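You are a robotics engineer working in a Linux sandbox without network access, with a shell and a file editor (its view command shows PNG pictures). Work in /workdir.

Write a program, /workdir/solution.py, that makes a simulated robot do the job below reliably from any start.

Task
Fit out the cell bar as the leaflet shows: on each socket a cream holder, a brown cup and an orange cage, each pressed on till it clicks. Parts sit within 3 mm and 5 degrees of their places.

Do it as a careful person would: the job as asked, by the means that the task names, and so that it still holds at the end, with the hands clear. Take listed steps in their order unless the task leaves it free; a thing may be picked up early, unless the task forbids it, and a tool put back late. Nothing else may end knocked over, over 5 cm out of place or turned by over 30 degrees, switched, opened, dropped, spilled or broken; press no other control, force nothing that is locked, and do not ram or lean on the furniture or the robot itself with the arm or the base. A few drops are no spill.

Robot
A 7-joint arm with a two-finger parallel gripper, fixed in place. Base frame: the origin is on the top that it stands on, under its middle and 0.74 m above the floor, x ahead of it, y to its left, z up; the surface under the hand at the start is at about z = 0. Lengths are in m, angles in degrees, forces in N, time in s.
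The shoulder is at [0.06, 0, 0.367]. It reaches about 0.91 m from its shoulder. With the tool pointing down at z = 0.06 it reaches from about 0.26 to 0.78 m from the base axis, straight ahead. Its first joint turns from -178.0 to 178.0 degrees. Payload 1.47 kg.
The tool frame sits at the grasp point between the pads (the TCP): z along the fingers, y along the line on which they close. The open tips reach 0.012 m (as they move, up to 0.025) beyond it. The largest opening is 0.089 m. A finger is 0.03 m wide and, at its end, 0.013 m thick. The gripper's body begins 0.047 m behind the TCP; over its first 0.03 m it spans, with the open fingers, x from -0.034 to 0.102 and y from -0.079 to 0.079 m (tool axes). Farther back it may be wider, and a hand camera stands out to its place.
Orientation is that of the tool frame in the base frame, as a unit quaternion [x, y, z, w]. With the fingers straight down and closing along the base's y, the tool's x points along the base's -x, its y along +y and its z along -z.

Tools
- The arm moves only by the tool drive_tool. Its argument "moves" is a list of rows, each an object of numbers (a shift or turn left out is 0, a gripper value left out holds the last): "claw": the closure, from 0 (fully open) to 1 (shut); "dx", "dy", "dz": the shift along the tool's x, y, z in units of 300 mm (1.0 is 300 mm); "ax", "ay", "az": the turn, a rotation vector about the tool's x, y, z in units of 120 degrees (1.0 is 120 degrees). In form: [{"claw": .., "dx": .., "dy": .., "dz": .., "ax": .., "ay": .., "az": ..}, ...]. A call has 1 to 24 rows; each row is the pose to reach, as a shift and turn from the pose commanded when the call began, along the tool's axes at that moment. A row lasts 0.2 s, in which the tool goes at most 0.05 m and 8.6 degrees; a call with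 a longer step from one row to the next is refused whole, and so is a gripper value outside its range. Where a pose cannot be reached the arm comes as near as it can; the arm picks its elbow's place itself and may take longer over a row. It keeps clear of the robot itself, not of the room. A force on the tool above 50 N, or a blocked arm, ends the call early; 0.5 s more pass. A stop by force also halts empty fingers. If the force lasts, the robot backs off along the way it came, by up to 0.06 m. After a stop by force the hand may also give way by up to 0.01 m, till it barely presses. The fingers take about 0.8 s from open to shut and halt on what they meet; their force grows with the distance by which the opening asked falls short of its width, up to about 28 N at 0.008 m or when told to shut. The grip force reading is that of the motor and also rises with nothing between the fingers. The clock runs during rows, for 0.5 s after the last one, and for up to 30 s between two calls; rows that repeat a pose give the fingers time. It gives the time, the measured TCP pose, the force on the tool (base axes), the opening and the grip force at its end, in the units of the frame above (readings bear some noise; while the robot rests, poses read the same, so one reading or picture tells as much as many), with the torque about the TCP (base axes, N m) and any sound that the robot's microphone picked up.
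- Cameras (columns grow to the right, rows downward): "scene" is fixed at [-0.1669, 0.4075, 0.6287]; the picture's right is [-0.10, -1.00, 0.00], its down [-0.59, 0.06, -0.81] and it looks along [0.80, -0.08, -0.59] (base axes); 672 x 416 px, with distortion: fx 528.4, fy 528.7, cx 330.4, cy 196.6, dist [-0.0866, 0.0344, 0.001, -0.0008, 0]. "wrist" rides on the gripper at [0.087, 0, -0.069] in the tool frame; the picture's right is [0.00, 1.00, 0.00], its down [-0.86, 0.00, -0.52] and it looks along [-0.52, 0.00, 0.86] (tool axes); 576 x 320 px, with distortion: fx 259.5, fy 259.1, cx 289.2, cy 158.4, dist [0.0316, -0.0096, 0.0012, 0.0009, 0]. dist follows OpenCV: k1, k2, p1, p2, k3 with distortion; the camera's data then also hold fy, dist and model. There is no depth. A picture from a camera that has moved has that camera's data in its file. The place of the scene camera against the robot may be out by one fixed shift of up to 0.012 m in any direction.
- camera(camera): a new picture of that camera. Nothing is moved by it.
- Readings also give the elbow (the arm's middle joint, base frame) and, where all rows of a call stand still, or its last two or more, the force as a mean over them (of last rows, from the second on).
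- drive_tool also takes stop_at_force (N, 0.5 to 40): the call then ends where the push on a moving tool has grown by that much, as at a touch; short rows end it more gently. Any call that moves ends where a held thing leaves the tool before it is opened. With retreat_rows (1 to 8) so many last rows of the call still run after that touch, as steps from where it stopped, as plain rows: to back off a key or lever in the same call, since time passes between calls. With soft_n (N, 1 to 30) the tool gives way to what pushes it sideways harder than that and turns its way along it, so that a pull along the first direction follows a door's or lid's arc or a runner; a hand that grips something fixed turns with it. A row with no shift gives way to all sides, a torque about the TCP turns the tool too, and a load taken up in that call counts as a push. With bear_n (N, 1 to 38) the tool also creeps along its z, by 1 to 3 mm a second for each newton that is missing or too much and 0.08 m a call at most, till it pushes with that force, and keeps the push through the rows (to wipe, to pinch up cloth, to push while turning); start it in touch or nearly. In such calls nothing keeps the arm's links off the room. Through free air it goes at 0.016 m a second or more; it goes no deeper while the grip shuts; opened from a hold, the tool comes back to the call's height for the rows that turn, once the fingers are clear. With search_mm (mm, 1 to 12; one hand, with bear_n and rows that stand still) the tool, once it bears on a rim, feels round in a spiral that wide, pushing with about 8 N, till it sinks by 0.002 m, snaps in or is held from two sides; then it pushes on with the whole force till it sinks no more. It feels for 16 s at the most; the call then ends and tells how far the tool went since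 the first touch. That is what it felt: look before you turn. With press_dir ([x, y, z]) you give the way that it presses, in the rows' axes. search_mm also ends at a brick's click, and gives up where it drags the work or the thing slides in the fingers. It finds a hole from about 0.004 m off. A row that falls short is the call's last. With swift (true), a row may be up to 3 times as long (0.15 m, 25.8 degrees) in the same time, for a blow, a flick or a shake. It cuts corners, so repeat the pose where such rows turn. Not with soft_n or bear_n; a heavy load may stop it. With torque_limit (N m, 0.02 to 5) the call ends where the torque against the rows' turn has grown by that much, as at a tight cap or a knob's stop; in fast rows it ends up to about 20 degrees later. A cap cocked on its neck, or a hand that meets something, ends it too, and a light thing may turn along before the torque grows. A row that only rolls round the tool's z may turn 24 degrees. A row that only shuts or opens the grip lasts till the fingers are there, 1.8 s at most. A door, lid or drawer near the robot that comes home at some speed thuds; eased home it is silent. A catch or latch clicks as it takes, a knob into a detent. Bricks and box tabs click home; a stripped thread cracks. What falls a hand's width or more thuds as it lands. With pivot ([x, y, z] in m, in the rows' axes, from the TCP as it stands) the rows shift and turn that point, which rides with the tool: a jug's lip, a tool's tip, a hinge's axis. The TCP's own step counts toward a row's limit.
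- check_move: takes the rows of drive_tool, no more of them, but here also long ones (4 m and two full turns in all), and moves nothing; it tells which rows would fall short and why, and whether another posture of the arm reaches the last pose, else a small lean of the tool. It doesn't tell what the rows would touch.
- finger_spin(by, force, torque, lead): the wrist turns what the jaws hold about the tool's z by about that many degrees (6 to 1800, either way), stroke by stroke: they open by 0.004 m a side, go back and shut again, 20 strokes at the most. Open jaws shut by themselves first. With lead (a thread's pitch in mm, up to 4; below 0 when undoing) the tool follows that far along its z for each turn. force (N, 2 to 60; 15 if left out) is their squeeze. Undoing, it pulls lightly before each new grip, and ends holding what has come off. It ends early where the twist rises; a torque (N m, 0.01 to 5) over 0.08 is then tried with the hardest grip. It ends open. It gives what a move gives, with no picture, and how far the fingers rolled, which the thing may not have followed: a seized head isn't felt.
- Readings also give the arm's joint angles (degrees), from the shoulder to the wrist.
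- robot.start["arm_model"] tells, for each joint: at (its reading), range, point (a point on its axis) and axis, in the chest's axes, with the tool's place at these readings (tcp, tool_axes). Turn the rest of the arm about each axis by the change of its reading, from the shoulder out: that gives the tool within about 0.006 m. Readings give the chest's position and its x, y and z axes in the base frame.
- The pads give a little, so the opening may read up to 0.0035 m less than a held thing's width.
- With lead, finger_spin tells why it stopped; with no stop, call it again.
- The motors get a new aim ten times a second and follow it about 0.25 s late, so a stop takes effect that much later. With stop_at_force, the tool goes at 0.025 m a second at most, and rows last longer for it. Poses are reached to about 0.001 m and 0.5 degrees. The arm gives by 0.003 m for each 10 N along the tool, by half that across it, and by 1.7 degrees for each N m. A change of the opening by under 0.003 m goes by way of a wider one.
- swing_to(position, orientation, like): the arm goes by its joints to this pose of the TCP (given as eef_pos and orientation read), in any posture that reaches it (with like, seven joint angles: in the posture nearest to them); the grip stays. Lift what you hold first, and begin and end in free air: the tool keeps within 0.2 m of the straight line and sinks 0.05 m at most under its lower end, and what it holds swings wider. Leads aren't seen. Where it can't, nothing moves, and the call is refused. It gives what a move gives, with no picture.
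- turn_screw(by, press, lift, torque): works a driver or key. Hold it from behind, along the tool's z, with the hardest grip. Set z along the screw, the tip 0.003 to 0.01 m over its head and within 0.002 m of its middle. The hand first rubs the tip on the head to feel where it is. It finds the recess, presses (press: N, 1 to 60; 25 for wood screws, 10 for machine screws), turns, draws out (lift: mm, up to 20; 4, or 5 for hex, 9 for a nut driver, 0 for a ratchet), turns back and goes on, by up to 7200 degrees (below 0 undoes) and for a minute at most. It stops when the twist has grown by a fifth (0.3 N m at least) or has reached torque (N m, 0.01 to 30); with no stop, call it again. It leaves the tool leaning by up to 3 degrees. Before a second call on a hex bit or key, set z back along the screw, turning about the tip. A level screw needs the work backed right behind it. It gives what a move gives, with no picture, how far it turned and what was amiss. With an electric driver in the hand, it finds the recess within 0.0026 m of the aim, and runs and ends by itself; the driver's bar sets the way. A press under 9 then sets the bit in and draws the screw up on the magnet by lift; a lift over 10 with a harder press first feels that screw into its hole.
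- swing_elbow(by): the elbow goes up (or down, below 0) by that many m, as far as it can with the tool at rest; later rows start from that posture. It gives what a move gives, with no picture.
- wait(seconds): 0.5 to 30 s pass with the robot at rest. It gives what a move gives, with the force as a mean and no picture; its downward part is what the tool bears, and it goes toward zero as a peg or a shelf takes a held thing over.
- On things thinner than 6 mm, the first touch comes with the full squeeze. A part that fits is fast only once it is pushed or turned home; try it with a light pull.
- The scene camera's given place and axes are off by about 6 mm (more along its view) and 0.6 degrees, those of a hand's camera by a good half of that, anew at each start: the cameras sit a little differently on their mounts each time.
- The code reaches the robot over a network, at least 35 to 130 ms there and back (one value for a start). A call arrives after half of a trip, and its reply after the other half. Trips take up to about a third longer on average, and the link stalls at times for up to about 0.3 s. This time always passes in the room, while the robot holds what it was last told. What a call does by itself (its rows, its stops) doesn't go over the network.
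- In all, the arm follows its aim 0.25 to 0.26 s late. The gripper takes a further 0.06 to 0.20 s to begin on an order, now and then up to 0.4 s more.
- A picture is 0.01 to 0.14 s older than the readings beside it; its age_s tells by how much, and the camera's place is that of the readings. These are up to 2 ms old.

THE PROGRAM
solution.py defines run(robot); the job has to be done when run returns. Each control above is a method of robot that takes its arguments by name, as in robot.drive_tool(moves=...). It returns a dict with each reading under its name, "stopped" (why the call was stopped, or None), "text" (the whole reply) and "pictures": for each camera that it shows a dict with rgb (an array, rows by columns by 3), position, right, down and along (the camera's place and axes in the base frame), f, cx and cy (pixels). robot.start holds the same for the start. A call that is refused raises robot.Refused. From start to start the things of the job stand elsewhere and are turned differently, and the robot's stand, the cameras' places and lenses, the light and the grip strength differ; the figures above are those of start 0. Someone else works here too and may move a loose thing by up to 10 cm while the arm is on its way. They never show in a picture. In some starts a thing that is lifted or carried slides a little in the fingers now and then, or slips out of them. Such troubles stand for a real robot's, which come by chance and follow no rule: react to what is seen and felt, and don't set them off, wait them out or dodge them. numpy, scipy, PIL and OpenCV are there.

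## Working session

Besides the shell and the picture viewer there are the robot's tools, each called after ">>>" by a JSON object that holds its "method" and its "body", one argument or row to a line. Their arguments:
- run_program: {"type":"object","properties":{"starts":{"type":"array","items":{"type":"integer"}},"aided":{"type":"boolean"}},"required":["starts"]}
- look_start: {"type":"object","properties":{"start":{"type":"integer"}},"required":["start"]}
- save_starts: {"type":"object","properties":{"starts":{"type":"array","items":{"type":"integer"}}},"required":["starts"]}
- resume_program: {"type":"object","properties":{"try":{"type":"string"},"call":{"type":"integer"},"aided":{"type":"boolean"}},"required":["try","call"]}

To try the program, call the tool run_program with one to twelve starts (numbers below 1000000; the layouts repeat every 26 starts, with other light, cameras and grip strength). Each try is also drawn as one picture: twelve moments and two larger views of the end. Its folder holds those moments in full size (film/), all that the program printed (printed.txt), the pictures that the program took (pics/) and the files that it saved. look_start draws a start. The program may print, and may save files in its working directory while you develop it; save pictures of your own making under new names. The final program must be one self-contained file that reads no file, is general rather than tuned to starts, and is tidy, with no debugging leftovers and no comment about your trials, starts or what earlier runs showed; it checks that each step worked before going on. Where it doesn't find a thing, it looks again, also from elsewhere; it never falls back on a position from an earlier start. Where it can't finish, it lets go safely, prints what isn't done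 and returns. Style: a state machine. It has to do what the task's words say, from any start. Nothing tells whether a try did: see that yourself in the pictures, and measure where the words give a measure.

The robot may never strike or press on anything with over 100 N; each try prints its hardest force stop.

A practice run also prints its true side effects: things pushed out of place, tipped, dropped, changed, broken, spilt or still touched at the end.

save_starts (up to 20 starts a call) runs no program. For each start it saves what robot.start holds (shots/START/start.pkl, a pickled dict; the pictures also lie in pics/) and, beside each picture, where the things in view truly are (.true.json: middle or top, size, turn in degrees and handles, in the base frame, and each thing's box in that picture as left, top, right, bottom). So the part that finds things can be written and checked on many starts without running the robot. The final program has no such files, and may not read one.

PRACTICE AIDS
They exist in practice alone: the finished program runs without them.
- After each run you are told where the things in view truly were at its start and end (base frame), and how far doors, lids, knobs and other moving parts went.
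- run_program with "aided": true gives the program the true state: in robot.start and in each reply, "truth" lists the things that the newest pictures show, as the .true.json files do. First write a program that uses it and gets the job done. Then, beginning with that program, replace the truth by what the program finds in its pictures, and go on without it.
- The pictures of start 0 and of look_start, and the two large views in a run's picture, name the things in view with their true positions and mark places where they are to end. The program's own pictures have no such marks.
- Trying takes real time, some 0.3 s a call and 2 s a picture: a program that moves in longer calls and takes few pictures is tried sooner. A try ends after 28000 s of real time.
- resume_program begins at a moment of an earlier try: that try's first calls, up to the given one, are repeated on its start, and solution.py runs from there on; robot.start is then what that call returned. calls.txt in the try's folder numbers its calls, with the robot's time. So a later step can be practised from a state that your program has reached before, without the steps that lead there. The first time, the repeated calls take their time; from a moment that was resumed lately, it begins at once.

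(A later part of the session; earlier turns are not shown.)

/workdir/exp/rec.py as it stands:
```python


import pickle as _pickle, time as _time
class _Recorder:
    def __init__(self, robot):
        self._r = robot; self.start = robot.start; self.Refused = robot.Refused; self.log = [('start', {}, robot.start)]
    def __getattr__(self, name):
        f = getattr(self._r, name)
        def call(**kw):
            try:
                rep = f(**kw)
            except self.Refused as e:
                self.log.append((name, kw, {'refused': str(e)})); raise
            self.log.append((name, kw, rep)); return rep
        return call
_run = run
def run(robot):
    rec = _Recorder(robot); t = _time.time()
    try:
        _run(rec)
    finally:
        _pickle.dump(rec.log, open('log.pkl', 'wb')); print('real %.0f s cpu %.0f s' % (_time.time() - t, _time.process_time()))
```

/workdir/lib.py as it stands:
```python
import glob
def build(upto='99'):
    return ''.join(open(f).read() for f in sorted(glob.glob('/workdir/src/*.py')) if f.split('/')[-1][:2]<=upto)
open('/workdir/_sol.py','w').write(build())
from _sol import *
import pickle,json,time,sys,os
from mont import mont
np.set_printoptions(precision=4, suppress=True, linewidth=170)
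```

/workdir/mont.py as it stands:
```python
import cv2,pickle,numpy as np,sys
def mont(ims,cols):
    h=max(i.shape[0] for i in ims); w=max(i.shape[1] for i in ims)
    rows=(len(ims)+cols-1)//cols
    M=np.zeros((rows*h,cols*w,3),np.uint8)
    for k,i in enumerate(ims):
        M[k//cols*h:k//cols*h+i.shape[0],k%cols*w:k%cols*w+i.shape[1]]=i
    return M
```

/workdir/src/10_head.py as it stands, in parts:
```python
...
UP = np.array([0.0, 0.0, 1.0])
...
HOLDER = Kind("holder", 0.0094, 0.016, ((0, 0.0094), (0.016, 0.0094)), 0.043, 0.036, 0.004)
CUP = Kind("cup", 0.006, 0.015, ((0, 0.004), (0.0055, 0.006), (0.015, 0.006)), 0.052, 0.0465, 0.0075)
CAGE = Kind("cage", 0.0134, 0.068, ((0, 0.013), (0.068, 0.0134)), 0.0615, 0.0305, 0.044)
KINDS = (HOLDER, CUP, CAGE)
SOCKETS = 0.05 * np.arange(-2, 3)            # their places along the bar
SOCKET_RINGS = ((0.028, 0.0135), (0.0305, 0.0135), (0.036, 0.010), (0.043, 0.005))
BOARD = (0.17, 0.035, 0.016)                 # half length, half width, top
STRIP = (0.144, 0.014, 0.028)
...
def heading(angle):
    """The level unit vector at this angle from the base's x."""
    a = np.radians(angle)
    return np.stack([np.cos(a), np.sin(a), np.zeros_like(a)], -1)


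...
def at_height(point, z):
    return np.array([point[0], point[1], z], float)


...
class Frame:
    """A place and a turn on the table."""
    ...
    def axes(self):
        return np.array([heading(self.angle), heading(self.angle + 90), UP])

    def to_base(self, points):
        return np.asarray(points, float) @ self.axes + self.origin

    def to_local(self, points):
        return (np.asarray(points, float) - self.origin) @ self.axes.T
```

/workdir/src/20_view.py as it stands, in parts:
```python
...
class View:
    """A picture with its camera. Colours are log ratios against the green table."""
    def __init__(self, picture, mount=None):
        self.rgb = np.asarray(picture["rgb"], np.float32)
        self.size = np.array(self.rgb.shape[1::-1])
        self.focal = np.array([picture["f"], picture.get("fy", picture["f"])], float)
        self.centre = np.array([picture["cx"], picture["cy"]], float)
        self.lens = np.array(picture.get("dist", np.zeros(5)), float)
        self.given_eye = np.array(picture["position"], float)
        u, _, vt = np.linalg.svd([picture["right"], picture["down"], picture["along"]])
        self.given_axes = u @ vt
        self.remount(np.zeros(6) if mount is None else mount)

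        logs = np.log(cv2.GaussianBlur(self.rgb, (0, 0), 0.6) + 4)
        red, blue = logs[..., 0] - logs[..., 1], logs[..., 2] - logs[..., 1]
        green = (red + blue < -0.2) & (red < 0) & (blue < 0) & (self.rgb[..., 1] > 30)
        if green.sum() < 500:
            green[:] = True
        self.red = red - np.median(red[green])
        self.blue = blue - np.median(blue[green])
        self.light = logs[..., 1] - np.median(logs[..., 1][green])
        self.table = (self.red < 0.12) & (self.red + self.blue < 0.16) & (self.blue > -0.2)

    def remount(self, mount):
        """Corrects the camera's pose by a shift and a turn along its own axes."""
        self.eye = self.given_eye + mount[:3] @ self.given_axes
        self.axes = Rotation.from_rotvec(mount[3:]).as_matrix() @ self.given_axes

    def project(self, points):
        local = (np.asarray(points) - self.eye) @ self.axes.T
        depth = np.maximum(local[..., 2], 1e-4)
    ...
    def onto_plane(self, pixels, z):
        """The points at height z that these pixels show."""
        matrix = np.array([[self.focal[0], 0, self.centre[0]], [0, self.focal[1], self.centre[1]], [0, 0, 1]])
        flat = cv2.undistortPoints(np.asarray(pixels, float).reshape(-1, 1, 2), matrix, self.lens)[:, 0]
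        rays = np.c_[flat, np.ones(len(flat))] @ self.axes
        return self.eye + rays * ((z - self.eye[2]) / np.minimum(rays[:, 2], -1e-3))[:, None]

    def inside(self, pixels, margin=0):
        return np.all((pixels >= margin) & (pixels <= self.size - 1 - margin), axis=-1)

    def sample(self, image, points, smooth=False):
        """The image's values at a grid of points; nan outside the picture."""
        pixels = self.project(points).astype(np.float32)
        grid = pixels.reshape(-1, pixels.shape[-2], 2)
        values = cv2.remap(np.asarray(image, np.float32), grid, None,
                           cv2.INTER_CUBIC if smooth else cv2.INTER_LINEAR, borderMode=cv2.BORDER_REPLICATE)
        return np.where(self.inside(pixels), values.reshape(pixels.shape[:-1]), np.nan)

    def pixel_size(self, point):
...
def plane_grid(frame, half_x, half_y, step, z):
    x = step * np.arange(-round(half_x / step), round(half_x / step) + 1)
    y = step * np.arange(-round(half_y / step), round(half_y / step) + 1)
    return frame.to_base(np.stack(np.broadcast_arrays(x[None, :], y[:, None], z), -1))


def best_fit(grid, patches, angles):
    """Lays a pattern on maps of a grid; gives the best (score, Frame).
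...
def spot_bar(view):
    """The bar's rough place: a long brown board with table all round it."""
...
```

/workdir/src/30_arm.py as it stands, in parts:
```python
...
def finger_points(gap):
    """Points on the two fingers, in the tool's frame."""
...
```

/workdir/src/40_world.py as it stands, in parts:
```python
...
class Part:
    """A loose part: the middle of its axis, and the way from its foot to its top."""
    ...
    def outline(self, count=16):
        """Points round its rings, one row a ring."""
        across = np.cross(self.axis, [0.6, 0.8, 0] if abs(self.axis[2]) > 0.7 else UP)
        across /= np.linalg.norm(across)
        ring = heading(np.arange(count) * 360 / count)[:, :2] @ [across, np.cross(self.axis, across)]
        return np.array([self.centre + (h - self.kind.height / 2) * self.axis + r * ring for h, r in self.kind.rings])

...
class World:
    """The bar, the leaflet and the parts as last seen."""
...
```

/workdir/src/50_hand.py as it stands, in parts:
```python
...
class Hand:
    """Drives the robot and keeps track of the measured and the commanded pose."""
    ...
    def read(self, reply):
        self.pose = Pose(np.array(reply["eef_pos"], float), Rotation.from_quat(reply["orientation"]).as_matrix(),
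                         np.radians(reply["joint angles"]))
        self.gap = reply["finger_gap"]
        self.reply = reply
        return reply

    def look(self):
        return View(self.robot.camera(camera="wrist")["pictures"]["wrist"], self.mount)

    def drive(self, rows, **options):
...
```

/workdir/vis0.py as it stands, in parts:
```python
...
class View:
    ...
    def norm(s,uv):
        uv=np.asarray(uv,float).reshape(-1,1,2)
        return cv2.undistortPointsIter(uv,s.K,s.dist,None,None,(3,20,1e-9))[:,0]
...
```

```bash
cd /workdir; cat >> lib.py <<'E'
def load(run): 
    import glob
    return pickle.load(open(glob.glob(f'/workdir/runs/*{run}/log.pkl')[-1] if not run.startswith('runs') else run+'/log.pkl','rb'))
def pics(log,cam='wrist'):
    return [(i,r['pictures'][cam]) for i,(n,k,r) in enumerate(log) if n=='camera' and cam in r['pictures']]
E
python3 -c "
from lib import *
ims=[p['rgb'][:,:,::-1] for r in ('007_start7','007_start21') for i,p in pics(load(r))]
cv2.imwrite('v/a.png',cv2.resize(mont(ims,4),None,fx=.85,fy=.85,interpolation=cv2.INTER_AREA))"
```

```text
(no output)
```

View /workdir/v/a.png

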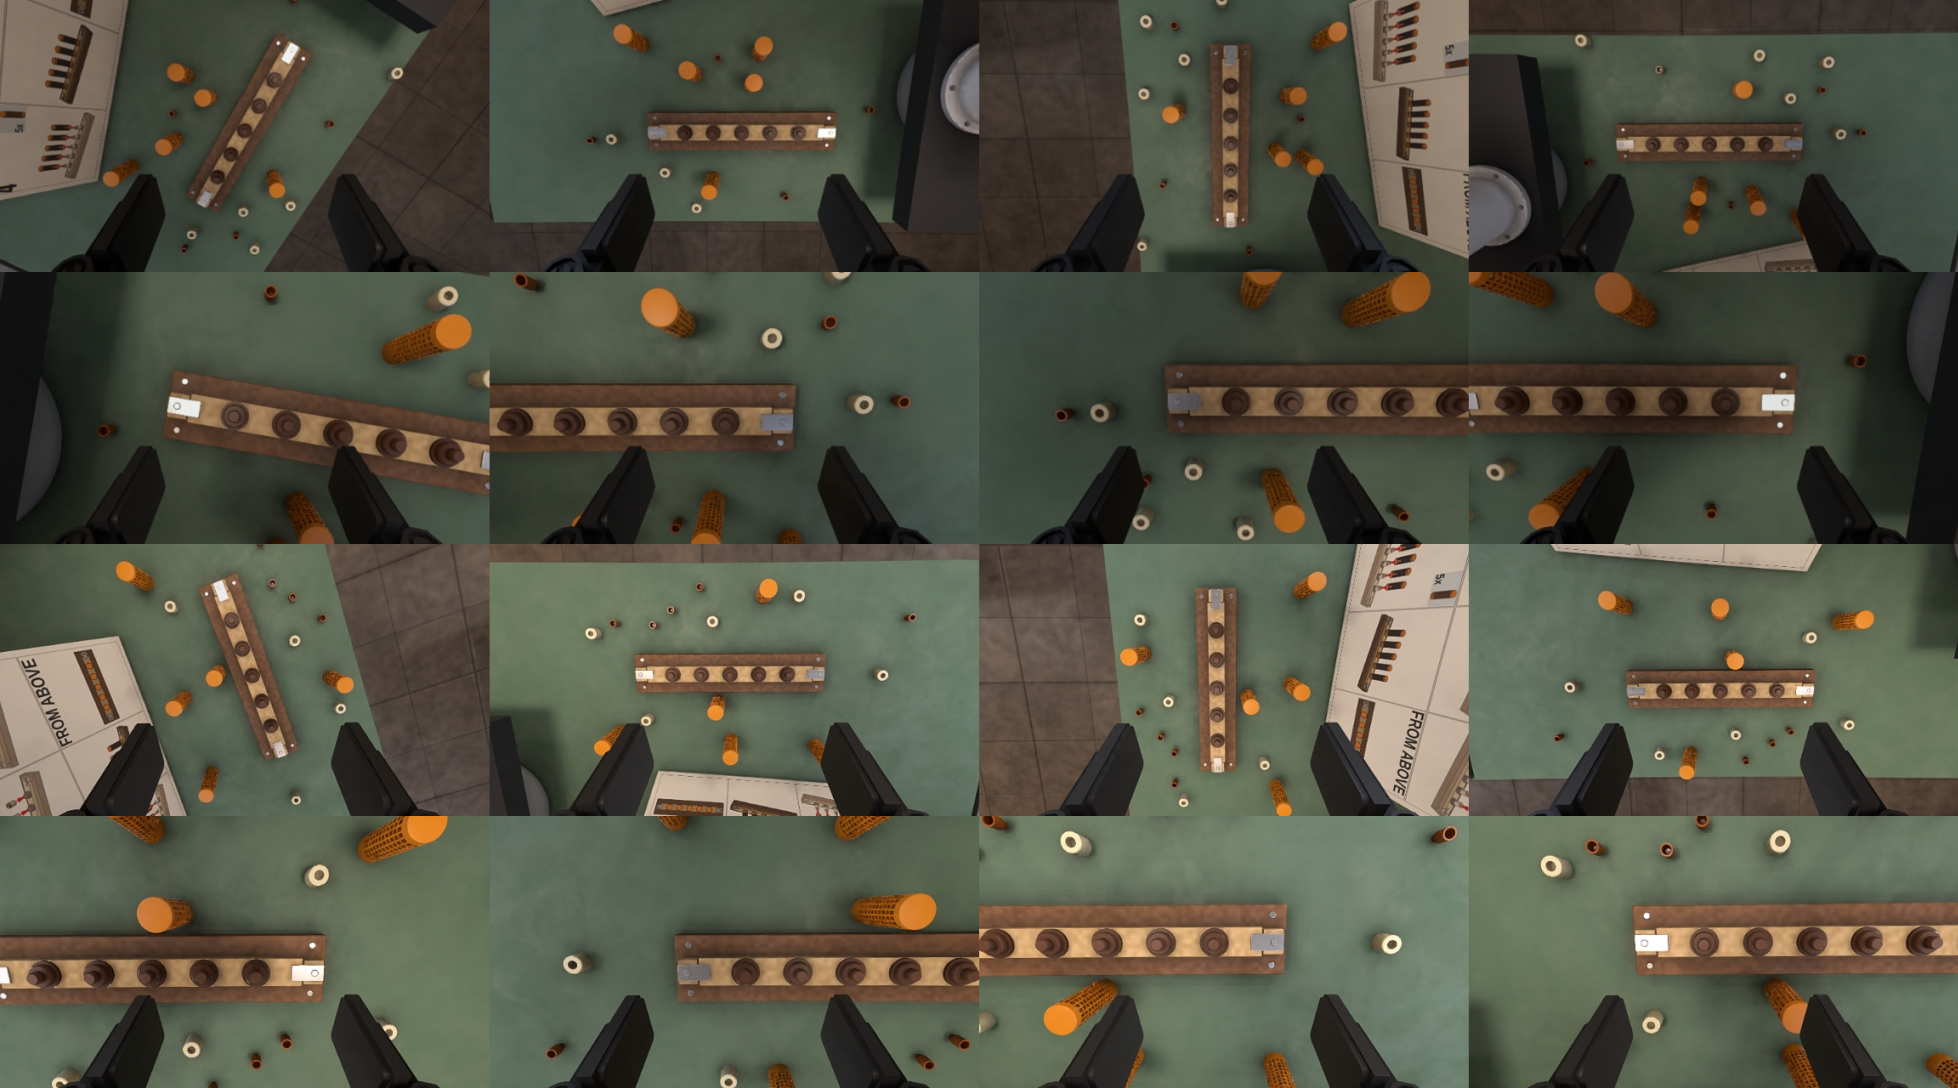

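>>> {"method": "run_program", "body": {
  "starts": [5,16,19,20,24,3],
  "aided": true
}}

```text
start 5: the program ran to its end; ended at 25 s after 9 calls; force stops 0; side effects: none; picture: runs/008_start5/film.png
truly, at the start (base frame, m): cup holder middle [0.253, 0.145, 0.008], turned 28.0 degrees; cell cup middle [0.566, 0.137, 0.008], turned 17.0 degrees; queen cage middle [0.167, -0.045, 0.034], turned 30.0 degrees; cup holder middle [0.447, -0.06, 0.008], turned -159.0 degrees; cell cup middle [0.527, 0.199, 0.008], turned -176.0 degrees; queen cage middle [0.374, 0.001, 0.034], turned 87.0 degrees; cup holder middle [0.441, 0.157, 0.008], turned -178.0 degrees; cell cup middle [0.617, -0.003, 0.008], turned 119.0 degrees; queen cage middle [0.307, -0.026, 0.034], turned -47.0 degrees; cup holder middle [0.48, -0.002, 0.008], turned -146.0 degrees; cell cup middle [0.551, 0.003, 0.008], turned 103.0 degrees; queen cage middle [0.174, 0.016, 0.034], turned 78.0 degrees; cup holder middle [0.449, 0.208, 0.008], turned 68.0 degrees; cell cup middle [0.38, 0.142, 0.008], turned -152.0 degrees; queen cage middle [0.307, 0.143, 0.034], turned -80.0 degrees; cell bar leaflet middle [0.392, -0.248, 0.133], turned 170.0 degrees
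truly, at the end (base frame, m): cup holder middle [0.253, 0.145, 0.008], turned 28.0 degrees; cell cup middle [0.566, 0.137, 0.008], turned 17.0 degrees; queen cage middle [0.167, -0.045, 0.034], turned 30.0 degrees; cup holder middle [0.447, -0.06, 0.008], turned -159.0 degrees; cell cup middle [0.527, 0.199, 0.008], turned -176.0 degrees; queen cage middle [0.374, 0.001, 0.034], turned 87.0 degrees; cup holder middle [0.441, 0.157, 0.008], turned -178.0 degrees; cell cup middle [0.617, -0.003, 0.008], turned 119.0 degrees; queen cage middle [0.307, -0.026, 0.034], turned -47.0 degrees; cup holder middle [0.48, -0.002, 0.008], turned -146.0 degrees; cell cup middle [0.551, 0.003, 0.008], turned 103.0 degrees; queen cage middle [0.174, 0.016, 0.034], turned 78.0 degrees; cup holder middle [0.449, 0.208, 0.008], turned 68.0 degrees; cell cup middle [0.38, 0.142, 0.008], turned -152.0 degrees; queen cage middle [0.307, 0.143, 0.034], turned -80.0 degrees; cell bar leaflet middle [0.392, -0.248, 0.133], turned 170.0 degrees
no clear way for the arm
no clear way for the arm
no clear way for the arm
no clear way for the arm
posture [ 27. -12.   0. 165. -24.  42. 147.] [ 24. -12.   4. 165. -23.  42. 146.]
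real 32 s cpu 9 s

start 16: the program ran to its end; ended at 27 s after 17 calls; force stops 0; side effects: none; picture: runs/008_start16/film.png
truly, at the start (base frame, m): cup holder middle [0.42, -0.222, 0.008], turned 16.0 degrees; cell cup middle [0.533, -0.136, 0.008], turned -72.0 degrees; queen cage middle [0.593, -0.052, 0.034], turned 0.0 degrees; cup holder middle [0.449, 0.009, 0.008], turned 126.0 degrees; cell cup middle [0.327, -0.136, 0.008], turned 26.0 degrees; queen cage middle [0.261, 0.037, 0.034], turned 42.0 degrees; cup holder middle [0.27, -0.152, 0.008], turned 111.0 degrees; cell cup middle [0.208, 0.015, 0.008], turned -10.0 degrees; queen cage middle [0.456, 0.054, 0.034], turned -168.0 degrees; cup holder middle [0.543, -0.085, 0.008], turned 14.0 degrees; cell cup middle [0.097, -0.15, 0.008], turned -164.0 degrees; queen cage middle [0.432, -0.152, 0.034], turned 89.0 degrees; cup holder middle [0.341, -0.014, 0.008], turned 30.0 degrees; cell cup middle [0.236, -0.241, 0.008], turned 1.0 degrees; queen cage middle [0.37, -0.2, 0.034], turned -14.0 degrees
truly, at the end (base frame, m): cup holder middle [0.42, -0.222, 0.008], turned 16.0 degrees; cell cup middle [0.533, -0.136, 0.008], turned -72.0 degrees; queen cage middle [0.593, -0.052, 0.034], turned 0.0 degrees; cup holder middle [0.449, 0.009, 0.008], turned 126.0 degrees; cell cup middle [0.327, -0.136, 0.008], turned 26.0 degrees; queen cage middle [0.261, 0.037, 0.034], turned 42.0 degrees; cup holder middle [0.27, -0.152, 0.008], turned 111.0 degrees; cell cup middle [0.208, 0.015, 0.008], turned -10.0 degrees; queen cage middle [0.456, 0.054, 0.034], turned -168.0 degrees; cup holder middle [0.543, -0.085, 0.008], turned 14.0 degrees; cell cup middle [0.097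, -0.15, 0.008], turned -164.0 degrees; queen cage middle [0.432, -0.152, 0.034], turned 89.0 degrees; cup holder middle [0.341, -0.014, 0.008], turned 30.0 degrees; cell cup middle [0.236, -0.241, 0.008], turned 1.0 degrees; queen cage middle [0.37, -0.2, 0.034], turned -14.0 degrees; cell bar leaflet middle [0.325, -0.404, 0.133], turned 176.0 degrees
posture [ -16.  -23.   -0.  139.    5.   83. -168.] [ -12.  -23.   -4.  140.    4.   83. -167.]
posture [ 27.  -5.   0. 167. -40.  53. 162.] [ 19.  -5.   8. 167. -40.  52. 161.]
posture [ -2.   7.  -0. 145. -39.  33. 121.] [  4.   7.  -6. 145. -38.  33. 121.]
posture [ -20.   11.    0.  139.   29.   41. -134.] [ -24.   11.    5.  139.   28.   41. -132.]
real 35 s cpu 6 s

start 19: the program ran to its end; ended at 25 s after 17 calls; force stops 0; side effects: none; picture: runs/008_start19/film.png
truly, at the start (base frame, m): cup holder middle [0.234, 0.538, 0.008], turned 73.0 degrees; cell cup middle [0.312, 0.704, 0.008], turned -139.0 degrees; queen cage middle [0.316, 0.456, 0.034], turned 53.0 degrees; cup holder middle [0.009, 0.381, 0.008], turned -116.0 degrees; cell cup middle [-0.024, 0.54, 0.008], turned 9.0 degrees; queen cage middle [0.388, 0.541, 0.034], turned -137.0 degrees; cup holder middle [0.093, 0.296, 0.008], turned 88.0 degrees; cell cup middle [0.007, 0.551, 0.008], turned 41.0 degrees; queen cage middle [0.344, 0.731, 0.034], turned -110.0 degrees; cup holder middle [0.19, 0.448, 0.008], turned -70.0 degrees; cell cup middle [-0.015, 0.469, 0.008], turned 24.0 degrees; queen cage middle [0.368, 0.619, 0.034], turned -24.0 degrees; cup holder middle [0.138, 0.665, 0.008], turned -10.0 degrees; cell cup middle [0.145, 0.367, 0.008], turned 153.0 degrees; queen cage middle [0.065,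 0.559, 0.034], turned -115.0 degrees; cell bar leaflet middle [0.43, 0.34, 0.133], turned -125.0 degrees
truly, at the end (base frame, m): cup holder middle [0.234, 0.538, 0.008], turned 73.0 degrees; cell cup middle [0.312, 0.704, 0.008], turned -139.0 degrees; cup holder middle [0.009, 0.381, 0.008], turned -116.0 degrees; cell cup middle [-0.024, 0.54, 0.008], turned 9.0 degrees; queen cage middle [0.388, 0.541, 0.034], turned -137.0 degrees; cup holder middle [0.093, 0.296, 0.008], turned 88.0 degrees; cell cup middle [0.007, 0.551, 0.008], turned 41.0 degrees; queen cage middle [0.344, 0.731, 0.034], turned -110.0 degrees; cup holder middle [0.19, 0.448, 0.008], turned -70.0 degrees; cell cup middle [-0.015, 0.469, 0.008], turned 24.0 degrees; queen cage middle [0.368, 0.619, 0.034], turned -24.0 degrees; cup holder middle [0.138, 0.665, 0.008], turned -10.0 degrees; cell cup middle [0.145, 0.367, 0.008], turned 153.0 degrees; queen cage middle [0.065, 0.559, 0.034], turned -115.0 degrees; cell bar leaflet middle [0.43, 0.34, 0.133], turned -125.0 degrees
posture [ 69.  37.   1. 100.  29.  38. -87.] [ 66.  37.   5. 101.  26.  37. -86.]
real 35 s cpu 6 s

start 20: the program ran to its end; ended at 27 s after 17 calls; force stops 0; side effects: none; picture: runs/008_start20/film.png
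truly, at the start (base frame, m): cup holder middle [0.265, 0.067, 0.008], turned 117.0 degrees; cell cup middle [0.497, 0.073, 0.008], turned 23.0 degrees; queen cage middle [0.638, -0.072, 0.034], turned -5.0 degrees; cup holder middle [0.506, -0.109, 0.008], turned -171.0 degrees; cell cup middle [0.484, 0.041, 0.008], turned 9.0 degrees; queen cage middle [0.633, -0.123, 0.034], turned -28.0 degrees; cup holder middle [0.294, 0.124, 0.008], turned 117.0 degrees; cell cup middle [0.458, -0.101, 0.008], turned 155.0 degrees; queen cage middle [0.406, 0.076, 0.034], turned -129.0 degrees; cup holder middle [0.533, 0.05, 0.008], turned -33.0 degrees; cell cup middle [0.36, 0.135, 0.008], turned 167.0 degrees; queen cage middle [0.411, -0.123, 0.034], turned 63.0 degrees; cup holder middle [0.308, 0.04, 0.008], turned -127.0 degrees; cell cup middle [0.306, -0.194, 0.008], turned 13.0 degrees; queen cage middle [0.35, -0.137, 0.034], turned -137.0 degrees; cell bar leaflet middle [0.405, -0.363, 0.133], turned 168.0 degrees
truly, at the end (base frame, m): cup holder middle [0.265, 0.067, 0.008], turned 117.0 degrees; cell cup middle [0.497, 0.073, 0.008], turned 23.0 degrees; queen cage middle [0.638, -0.072, 0.034], turned -5.0 degrees; cup holder middle [0.506, -0.109, 0.008], turned -171.0 degrees; cell cup middle [0.484, 0.041, 0.008], turned 9.0 degrees; queen cage middle [0.633, -0.123, 0.034], turned -28.0 degrees; cup holder middle [0.294, 0.124, 0.008], turned 117.0 degrees; cell cup middle [0.458, -0.101, 0.008], turned 155.0 degrees; queen cage middle [0.406, 0.076, 0.034], turned -129.0 degrees; cup holder middle [0.533, 0.05, 0.008], turned -33.0 degrees; cell cup middle [0.36, 0.135, 0.008], turned 167.0 degrees; queen cage middle [0.411, -0.123, 0.034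], turned 63.0 degrees; cup holder middle [0.308, 0.04, 0.008], turned -127.0 degrees; cell cup middle [0.306, -0.194, 0.008], turned 13.0 degrees; queen cage middle [0.35, -0.137, 0.034], turned -137.0 degrees; cell bar leaflet middle [0.405, -0.363, 0.133], turned 168.0 degrees
posture [  1.  -1.  -0. 119.  -7.  82. 163.] [-16.  -2.  17. 119.  -6.  82. 162.]
posture [  -9.  -10.   -0.  131.   22.   64. -109.] [  -4.  -11.   -5.  131.   21.   64. -109.]
posture [ -14.   -4.   -0.  158.   34.   36. -134.] [ -10.   -4.   -4.  158.   34.   36. -133.]
real 37 s cpu 6 s

start 24: the program ran to its end; ended at 27 s after 17 calls; force stops 0; side effects: none; picture: runs/008_start24/film.png
truly, at the start (base frame, m): cup holder middle [0.42, -0.011, 0.008], turned 80.0 degrees; cell cup middle [0.495, -0.008, 0.008], turned -60.0 degrees; queen cage middle [0.6, 0.179, 0.034], turned 169.0 degrees; cup holder middle [0.287, 0.171, 0.008], turned 177.0 degrees; cell cup middle [0.453, 0.139, 0.008], turned 14.0 degrees; queen cage middle [0.305, -0.083, 0.034], turned -80.0 degrees; cup holder middle [0.43, 0.223, 0.008], turned -9.0 degrees; cell cup middle [0.436, -0.083, 0.008], turned -17.0 degrees; queen cage middle [0.326, 0.125, 0.034], turned 37.0 degrees; cup holder middle [0.344, -0.014, 0.008], turned -136.0 degrees; cell cup middle [0.408, 0.141, 0.008], turned 33.0 degrees; queen cage middle [0.199, 0.134, 0.034], turned 150.0 degrees; cup holder middle [0.485, 0.188, 0.008], turned 66.0 degrees; cell cup middle [0.202, -0.035, 0.008], turned 123.0 degrees; queen cage middle [0.333, 0.195, 0.034], turned -8.0 degrees; cell bar leaflet middle [0.446, -0.247, 0.133], turned 173.0 degrees
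truly, at the end (base frame, m): cup holder middle [0.42, -0.011, 0.008], turned 80.0 degrees; cell cup middle [0.495, -0.008, 0.008], turned -60.0 degrees; queen cage middle [0.6, 0.179, 0.034], turned 169.0 degrees; cup holder middle [0.287, 0.171, 0.008], turned 177.0 degrees; cell cup middle [0.453, 0.139, 0.008], turned 14.0 degrees; queen cage middle [0.305, -0.083, 0.034], turned -80.0 degrees; cup holder middle [0.43, 0.223, 0.008], turned -9.0 degrees; cell cup middle [0.436, -0.083, 0.008], turned -17.0 degrees; queen cage middle [0.326, 0.125, 0.034], turned 37.0 degrees; cup holder middle [0.344, -0.014, 0.008], turned -136.0 degrees; cell cup middle [0.408, 0.141, 0.008], turned 33.0 degrees; queen cage middle [0.199, 0.134, 0.034], turned 150.0 degrees; cup holder middle [0.485, 0.188, 0.008], turned 66.0 degrees; cell cup middle [0.202, -0.035, 0.008], turned 123.0 degrees; queen cage middle [0.333, 0.195, 0.034], turned -8.0 degrees; cell bar leaflet middle [0.446, -0.247, 0.133], turned 173.0 degrees
posture [ 14.  -2.  -0. 119.  -5.  82. 166.] [ -2.  -1.  16. 119.  -5.  82. 165.]
real 37 s cpu 6 s

start 3: the program ran to its end; ended at 34 s after 17 calls; force stops 0; side effects: none; picture: runs/008_start3/film.png
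truly, at the start (base frame, m): cup holder middle [0.38, -0.66, 0.008], turned -177.0 degrees; cell cup middle [0.135, -0.462, 0.008], turned -3.0 degrees; queen cage middle [0.097, -0.665, 0.034], turned -62.0 degrees; cup holder middle [0.335, -0.625, 0.008], turned -132.0 degrees; cell cup middle [0.239, -0.186, 0.008], turned -106.0 degrees; queen cage middle [0.317, -0.359, 0.034], turned 66.0 degrees; cup holder middle [0.347, -0.539, 0.008], turned -141.0 degrees; cell cup middle [0.263, -0.711, 0.008], turned 151.0 degrees; queen cage middle [0.201, -0.211, 0.034], turned -93.0 degrees; cup holder middle [0.36, -0.49, 0.008], turned -154.0 degrees; cell cup middle [0.098, -0.489, 0.008], turned -171.0 degrees; queen cage middle [0.071, -0.403, 0.034], turned 80.0 degrees; cup holder middle [0.095, -0.194, 0.008], turned 89.0 degrees; cell cup middle [0.31, -0.434, 0.008], turned -139.0 degrees; queen cage middle [0.389, -0.348, 0.034], turned -32.0 degrees; cell bar leaflet middle [-0.103, -0.406, 0.133], turned 89.0 degrees
truly, at the end (base frame, m): cup holder middle [0.38, -0.66, 0.008], turned -177.0 degrees; cell cup middle [0.135, -0.462, 0.008], turned -3.0 degrees; queen cage middle [0.097, -0.665, 0.034], turned -62.0 degrees; cup holder middle [0.335, -0.625, 0.008], turned -132.0 degrees; cell cup middle [0.239, -0.186, 0.008], turned -106.0 degrees; queen cage middle [0.317, -0.359, 0.034], turned 66.0 degrees; cup holder middle [0.347, -0.539, 0.008], turned -141.0 degrees; cell cup middle [0.263, -0.711, 0.008], turned 151.0 degrees; queen cage middle [0.201, -0.211, 0.034], turned -93.0 degrees; cup holder middle [0.36, -0.49, 0.008], turned -154.0 degrees; cell cup middle [0.098, -0.489, 0.008], turned -171.0 degrees; queen cage middle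 [0.071, -0.403, 0.034], turned 80.0 degrees; cup holder middle [0.095, -0.194, 0.008], turned 89.0 degrees; cell cup middle [0.31, -0.434, 0.008], turned -139.0 degrees; queen cage middle [0.389, -0.348, 0.034], turned -32.0 degrees; cell bar leaflet middle [-0.103, -0.406, 0.133], turned 89.0 degrees
posture [-62.   8.  -0. 109. -19.  73. 122.] [-57.   8.  -5. 109. -18.  72. 122.]
posture [-67.  -4.   0. 129. -12.  36.  29.] [-60.  -4.  -7. 129. -12.  36.  29.]
posture [-73.   2.   0. 119.  24.  56. -88.] [-59.   2. -13. 119.  24.  57. -89.]
posture [-63.  41.  -1.  90. -21.  59. 126.] [-60.  41.  -4.  90. -18.  58. 124.]
real 40 s cpu 6 s
```

```bash
cd /workdir; python3 - <<'E'
import re
s=open('src/20_view.py').read()
s=s.replace('''        self.table = (self.red < 0.12) & (self.red + self.blue < 0.16) & (self.blue > -0.2)
''','''        self.table = (self.red < 0.12) & (self.red + self.blue < 0.16) & (self.blue > -0.2)
        self.covered = np.zeros(self.rgb.shape[:2], np.uint8)

    def cover(self, points, margin=3):
        """Marks the picture as hidden behind a convex thing."""
        hull = cv2.convexHull(self.project(points).reshape(-1, 2).round().astype(np.int32))
        cv2.fillConvexPoly(self.covered, hull, 1)
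        cv2.polylines(self.covered, [hull], True, 1, 2 * margin)
''')
s=s.replace('''    def sample(self, image, points, smooth=False):
        """The image's values at a grid of points; nan outside the picture."""
        pixels = self.project(points).astype(np.float32)
        grid = pixels.reshape(-1, pixels.shape[-2], 2)
        values = cv2.remap(np.asarray(image, np.float32), grid, None,
                           cv2.INTER_CUBIC if smooth else cv2.INTER_LINEAR, borderMode=cv2.BORDER_REPLICATE)
        return np.where(self.inside(pixels), values.reshape(pixels.shape[:-1]), np.nan)
''','''    def pick(self, image, pixels, order=cv2.INTER_LINEAR):
        """The image's values at these pixels; nan where they are hidden or outside."""
        grid = pixels.astype(np.float32).reshape(-1, pixels.shape[-2], 2)
        values = cv2.remap(np.asarray(image, np.float32), grid, None, order, borderMode=cv2.BORDER_REPLICATE)
        hidden = cv2.remap(self.covered, grid, None, cv2.INTER_NEAREST, borderValue=1)
        return np.where(hidden, np.nan, values).reshape(pixels.shape[:-1])

    def sample(self, image, points):
        return self.pick(image, self.project(points))
''')
s+='''

def find_sockets(view, rough):
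    """The bar's place to a few millimetres: five dark discs on a pale strip."""
    grid = plane_grid(rough, 0.23, 0.09, 0.002, STRIP[2])
    light = np.clip(view.sample(view.light, grid), -0.6, 0.4)
    table = view.sample(view.table, grid)
    discs = [(x - 0.01, x + 0.01, -0.01, 0.01) for x in SOCKETS]
    between = [(x + 0.017, x + 0.033, -0.012, 0.012) for x in np.r_[SOCKETS[0] - 0.05, SOCKETS]]
    flanks = [(-0.14, 0.14, 0.018, 0.028), (-0.14, 0.14, -0.028, -0.018)]
    board = [(-BOARD[0], BOARD[0], -0.025, 0.025)]
    patches = [(light, 1, between), (light, -0.6, discs), (light, -0.4, flanks), (table, -1, board)]
    score, frame = best_fit(grid, patches, rough.angle + np.arange(-6, 6.1, 0.75))
    return frame if score > 0.3 else None
'''
open('src/20_view.py','w').write(s)
s=open('src/50_hand.py').read()
s=s.replace('''        return View(self.robot.camera(camera="wrist")["pictures"]["wrist"], self.mount)
''','''        return self.view(self.robot.camera(camera="wrist")["pictures"]["wrist"])

    def view(self, picture):
        """A wrist picture with the fingers marked as hiding what lies behind them."""
        view = View(picture, self.mount)
        fingers = finger_points(self.gap)
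        for side in (fingers[:, 1] > 0, fingers[:, 1] <= 0):
            view.cover(self.pose.position + fingers[side] @ self.pose.axes.T, 2 if self.mount.any() else 12)
        return view
''')
open('src/50_hand.py','w').write(s)
E
cat > src/45_edges.py <<'E'


# ---------------------------------------------------------------- exact places from edges

@dataclass
class Edges:
    """Points on a thing, and the edge found for each in a picture."""
    view: View
    points: np.ndarray
    pixels: np.ndarray
    normals: np.ndarray

    def misses(self, points):
        return np.sum((self.view.project(points) - self.pixels) * self.normals, axis=1)


def rim(view, points, count=48):
    """Evenly spread points on the outline of a convex thing, with their outward normals in the picture."""
    points = points.reshape(-1, 3)
    pixels = view.project(points)
    order = cv2.convexHull(pixels.astype(np.float32), returnPoints=False)[:, 0]
    order = np.r_[order, order[0]]
    way = np.r_[0, np.cumsum(np.linalg.norm(np.diff(pixels[order], axis=0), axis=1))]
    marks = np.linspace(0, way[-1], count, endpoint=False)
    spread = np.stack([np.interp(marks, way, column) for column in points[order].T], -1)
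    pixels = view.project(spread)
    tangents = np.roll(pixels, -1, 0) - np.roll(pixels, 1, 0)
    normals = tangents[:, ::-1] * [1, -1] / (np.linalg.norm(tangents, axis=1, keepdims=True) + 1e-9)
    return spread, normals * np.sign(np.sum(normals * (pixels - pixels.mean(0))))


def trace(view, image, points, normals, reach, least_fall):
    """Looks along each normal, `reach` pixels either way, for where the image falls most steeply."""
    offsets = np.arange(-reach - 0.5, reach + 0.51, 0.25)
    start = view.project(points)
    fall = -np.gradient(view.pick(image, start[:, None] + offsets[:, None] * normals[:, None], cv2.INTER_CUBIC), axis=1) * 4
    fall = cv2.GaussianBlur(fall, (5, 1), 1.2)
    seen = ~np.isnan(fall).any(axis=1)
    peak = np.argmax(np.nan_to_num(fall), axis=1)
    rows, peak_in = np.arange(len(peak)), np.clip(peak, 1, len(offsets) - 2)
    before, top, after = (fall[rows, peak_in + k] for k in (-1, 0, 1))
    good = seen & (peak == peak_in) & (top > least_fall)
    exact = offsets[peak_in] + 0.125 * (before - after) / np.minimum(before - 2 * top + after, -1e-9)
    return Edges(view, points[good], (start + exact[:, None] * normals)[good], normals[good])


def circle(centre, radius, count=48):
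    return centre + radius * heading(np.arange(count) * 360 / count)


def socket_edges(view, bar, index, reach):
    """A bare socket's outline, where the pale strip lies behind it."""
    foot = bar.to_base([SOCKETS[index], 0, 0])
    points, normals = rim(view, np.array([circle(foot + z * UP, r) for z, r in SOCKET_RINGS]))
    behind = bar.to_local(view.onto_plane(view.project(points), STRIP[2]))
    keep = (np.abs(behind[:, 1]) < 0.0115) & (points[:, 2] < 0.032)
    return trace(view, -np.exp(view.light), points[keep], normals[keep], reach, 0.08) if keep.any() else None


def part_edges(view, part, reach):
    """The edges that show a part best: a standing holder's bright top, else its coloured outline."""
    if part.kind is HOLDER and abs(part.axis[2]) > 0.9:
        top = circle(part.centre + UP * HOLDER.height / 2, HOLDER.radius)
        return trace(view, np.exp(view.light), *rim(view, top), reach, 0.06)
    return trace(view, np.minimum(view.red, 0.3 if part.kind is HOLDER else 0.9), *rim(view, part.outline(32)), reach, 0.025)


def calibrate(views, bar, parts, mount):
    """Finds the camera's true mounting together with the bar's and the parts' places.

    `parts` are standing parts. Gives the mounting, the bar and the edges' median miss in pixels.
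    """
    for reach in (4, 2.5, 1.5):
        sockets = [e for v in views for k in range(len(SOCKETS)) if (e := socket_edges(v, bar, k, reach))]
        marks = [(k, part_edges(v, p, reach)) for v in views for k, p in enumerate(parts)]
        marks = [(k, e) for k, e in marks if len(e.points) > 24]

        def misses(x, bar=bar, sockets=sockets, marks=marks):
            for view in views:
                view.remount(x[:6])
            moved = Frame(bar.origin + at_height(x[6:8], 0), bar.angle + np.degrees(x[8]))
            out = [e.misses(moved.to_base(bar.to_local(e.points))) - x[9] for e in sockets]
            out += [e.misses(e.points + at_height(x[13 + 2 * k:], 0)) - x[10 + KINDS.index(parts[k].kind)] for k, e in marks]
            return np.concatenate(out + [x[:3] / 0.01, x[3:6] / 0.01, x[9:13], x[13:] / 0.02])

        fit = least_squares(misses, np.r_[mount, np.zeros(7 + 2 * len(parts))], loss="cauchy", f_scale=0.15 * reach,
                            x_scale=np.r_[[1e-3] * 3, [3e-3] * 3, 1e-3, 1e-3, 1e-2, [1] * 4, [1e-3] * 2 * len(parts)], max_nfev=25)
        x, mount = fit.x, fit.x[:6]
        miss = float(np.median(np.abs(misses(x))))
        bar = Frame(bar.origin + at_height(x[6:8], 0), bar.angle + np.degrees(x[8]))
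        for k, part in enumerate(parts):
            part.centre = part.centre + at_height(x[13 + 2 * k:], 0)
    return mount, bar, miss
E
cat >> lib.py <<'E'
KN={'cup holder':HOLDER,'cell cup':CUP,'queen cage':CAGE}
class Fake:
    Refused=Exception
    def __init__(s,start): s.start=start
def views_of(log,mount=None):
    h=Hand(Fake(log[0][2]),World()); out=[]
    if mount is not None: h.mount=mount
    for i,(n,k,r) in enumerate(log):
        if 'eef_pos' in r: h.read(r)
        if n=='camera' and 'wrist' in r['pictures']:
            v=h.view(r['pictures']['wrist']); v.idx=i; v.pose=h.pose; v.gap=h.gap; v.truth=r.get('truth'); out.append(v)
    return out
def truth_parts(s):
    T=[t for c in ('scene','wrist') for t in json.load(open(f'/workdir/shots/{s%26}/pics/000_{c}.true.json'))['things'] if t['name'] in KN]
    return [Part(KN[n],np.array([*c[:2],KN[n].height/2])) for n,c in {(t['name'],tuple(t['centre'])) for t in T}]
SURV={7:'007_start7',21:'007_start21',**{s:f'008_start{s}' for s in (16,19,20,24,3)}}
E
cat > t5.py <<'E'
from lib import *
out={}
for s,r in SURV.items():
    log=load(r); V=views_of(log); b=spot_bar(View(log[0][2]['pictures']['scene']))
    t=time.time(); F=[find_sockets(v,b) for v in V[:4]]
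    print(s,[(None if f is None else (*(f.origin[:2]*1e3).round(),f.angle)) for f in F].__repr__().replace('np.float64',''),round(time.time()-t,1))
    F=[f for f in F if f]; b=Frame(np.mean([f.origin for f in F],0),np.mean([f.angle for f in F]))
    t=time.time(); m,b,miss=calibrate(V[:4],b,[],np.zeros(6))
    V=views_of(log,m); m,b,miss=calibrate(V,b,[],m)
    print('   ',(m[:3]*1e3).round(1),np.degrees(m[3:]).round(2),b.origin*1e3,round(b.angle,2),round(miss,3),round(time.time()-t,1))
    P=truth_parts(s); T=np.array([p.centre for p in P]); V=views_of(log,m); t=time.time()
    m,b,miss=calibrate(V,b,P,m); D=(np.array([p.centre for p in P])-T)[:,:2]*1e3
    print('   ',(m[:3]*1e3).round(1),np.degrees(m[3:]).round(2),b.origin*1e3,round(b.angle,2),round(miss,3),round(time.time()-t,1),'err mean',D.mean(0).round(2),'sd',D.std(0).round(2),np.abs(D).max().round(1))
    out[s]=(m,b,P)
pickle.dump({s:(m,(b.origin,b.angle),[(p.kind.name,p.centre) for p in P]) for s,(m,b,P) in out.items()},open('cal.pkl','wb'))
E
python3 t5.py
```

```text
7 [((390.0), (75.0), 0.0), ((388.0), (75.0), 0.0), ((390.0), (73.0), 0.0), ((392.0), (73.0), 0.0)] 2.7
    [ 0.3  1.7 -1.4] [-0.31  0.22 -0.07] [389.4239  74.3914   0.    ] 0.04 0.139 4.7
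    [ 0.3  1.8 -1.6] [-0.32  0.21 -0.08] [389.4101  74.3779   0.    ] 0.04 0.19 33.4 err mean [-0.61 -0.48] sd [0.38 0.36] 1.6
21 [((490.0), (274.0), 0.0), ((490.0), (272.0), 0.0), ((488.0), (272.0), 0.0), ((488.0), (274.0), 0.0)] 1.7
    [-0.2 -0.7  1.3] [-0.05  0.11 -0.29] [489.8458 274.0066   0.    ] -0.04 0.137 3.2
    [-0.1 -0.5  1.3] [-0.09  0.13 -0.31] [489.8464 274.0195   0.    ] -0.06 0.181 25.6 err mean [-0.14 -1.18] sd [0.47 0.48] 2.2
16 [((338.0), (-76.0), 0.0), ((338.0), (-76.0), 0.0), ((340.0), (-76.0), 0.0), ((340.0), (-78.0), 0.0)] 2.9
    [0.7 0.8 3. ] [-0.06 -0.01 -0.2 ] [339.9449 -75.8784   0.    ] 0.07 0.221 5.7
    [0.9 1.  2.7] [-0.08  0.02 -0.24] [339.9284 -75.8684   0.    ] 0.03 0.276 35.2 err mean [ 0.44 -0.72] sd [0.58 0.45] 1.4
19 [((151.0), (541.0), 45.75), ((151.0), (541.0), 45.75), ((151.0), (541.0), 45.75), ((151.0), (541.0), 45.75)] 1.7
    [-0.5  0.4  9.5] [-0.13 -0.01 -0.24] [151.0344 540.6803   0.    ] 45.0 0.195 3.7
    [-0.7  0.5  9.2] [-0.12 -0.07 -0.25] [151.05  540.707   0.   ] 44.98 0.251 31.5 err mean [-0.43 -0.01] sd [0.58 0.39] 1.4
20 [((440.0), (-27.0), 0.0), ((442.0), (-25.0), 0.0), ((438.0), (-23.0), 0.0), ((438.0), (-25.0), 0.0)] 2.2
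    [ 0.4 -0.2  1.6] [-0.09 -0.19  0.3 ] [440.2974 -25.5522   0.    ] -0.02 0.111 5.0
    [ 0.4 -0.1  1.4] [-0.11 -0.19  0.3 ] [440.2866 -25.5456   0.    ] -0.02 0.187 33.3 err mean [ 0.5  -0.44] sd [0.33 0.32] 1.2
24 [((438.0), (70.0), 0.0), ((444.0), (72.0), 0.0), ((444.0), (78.0), 0.0), ((436.0), (78.0), 0.0)] 2.4
    [ 1.7  3.4 -6.8] [-0.09 -0.21  0.02] [439.7536  74.3843   0.    ] 0.06 0.139 6.5
    [ 1.8  3.4 -7.1] [-0.07 -0.2   0.03] [439.7473  74.3883   0.    ] 0.06 0.185 51.0 err mean [-0.04 -0.48] sd [0.35 0.35] 1.0
3 [((224.0), (-439.0), 90.0), ((223.0), (-441.0), 90.0), ((225.0), (-445.0), 90.0), ((227.0), (-441.0), 90.0)] 3.0
    [0.2 1.6 1. ] [0.16 0.06 0.15] [ 224.5427 -441.2256    0.    ] 90.05 0.143 6.7
    [0.4 1.8 0.8] [0.13 0.1  0.09] [ 224.5534 -441.2061    0.    ] 89.99 0.196 44.2 err mean [-0.13 -1.28] sd [0.43 0.62] 2.3
```

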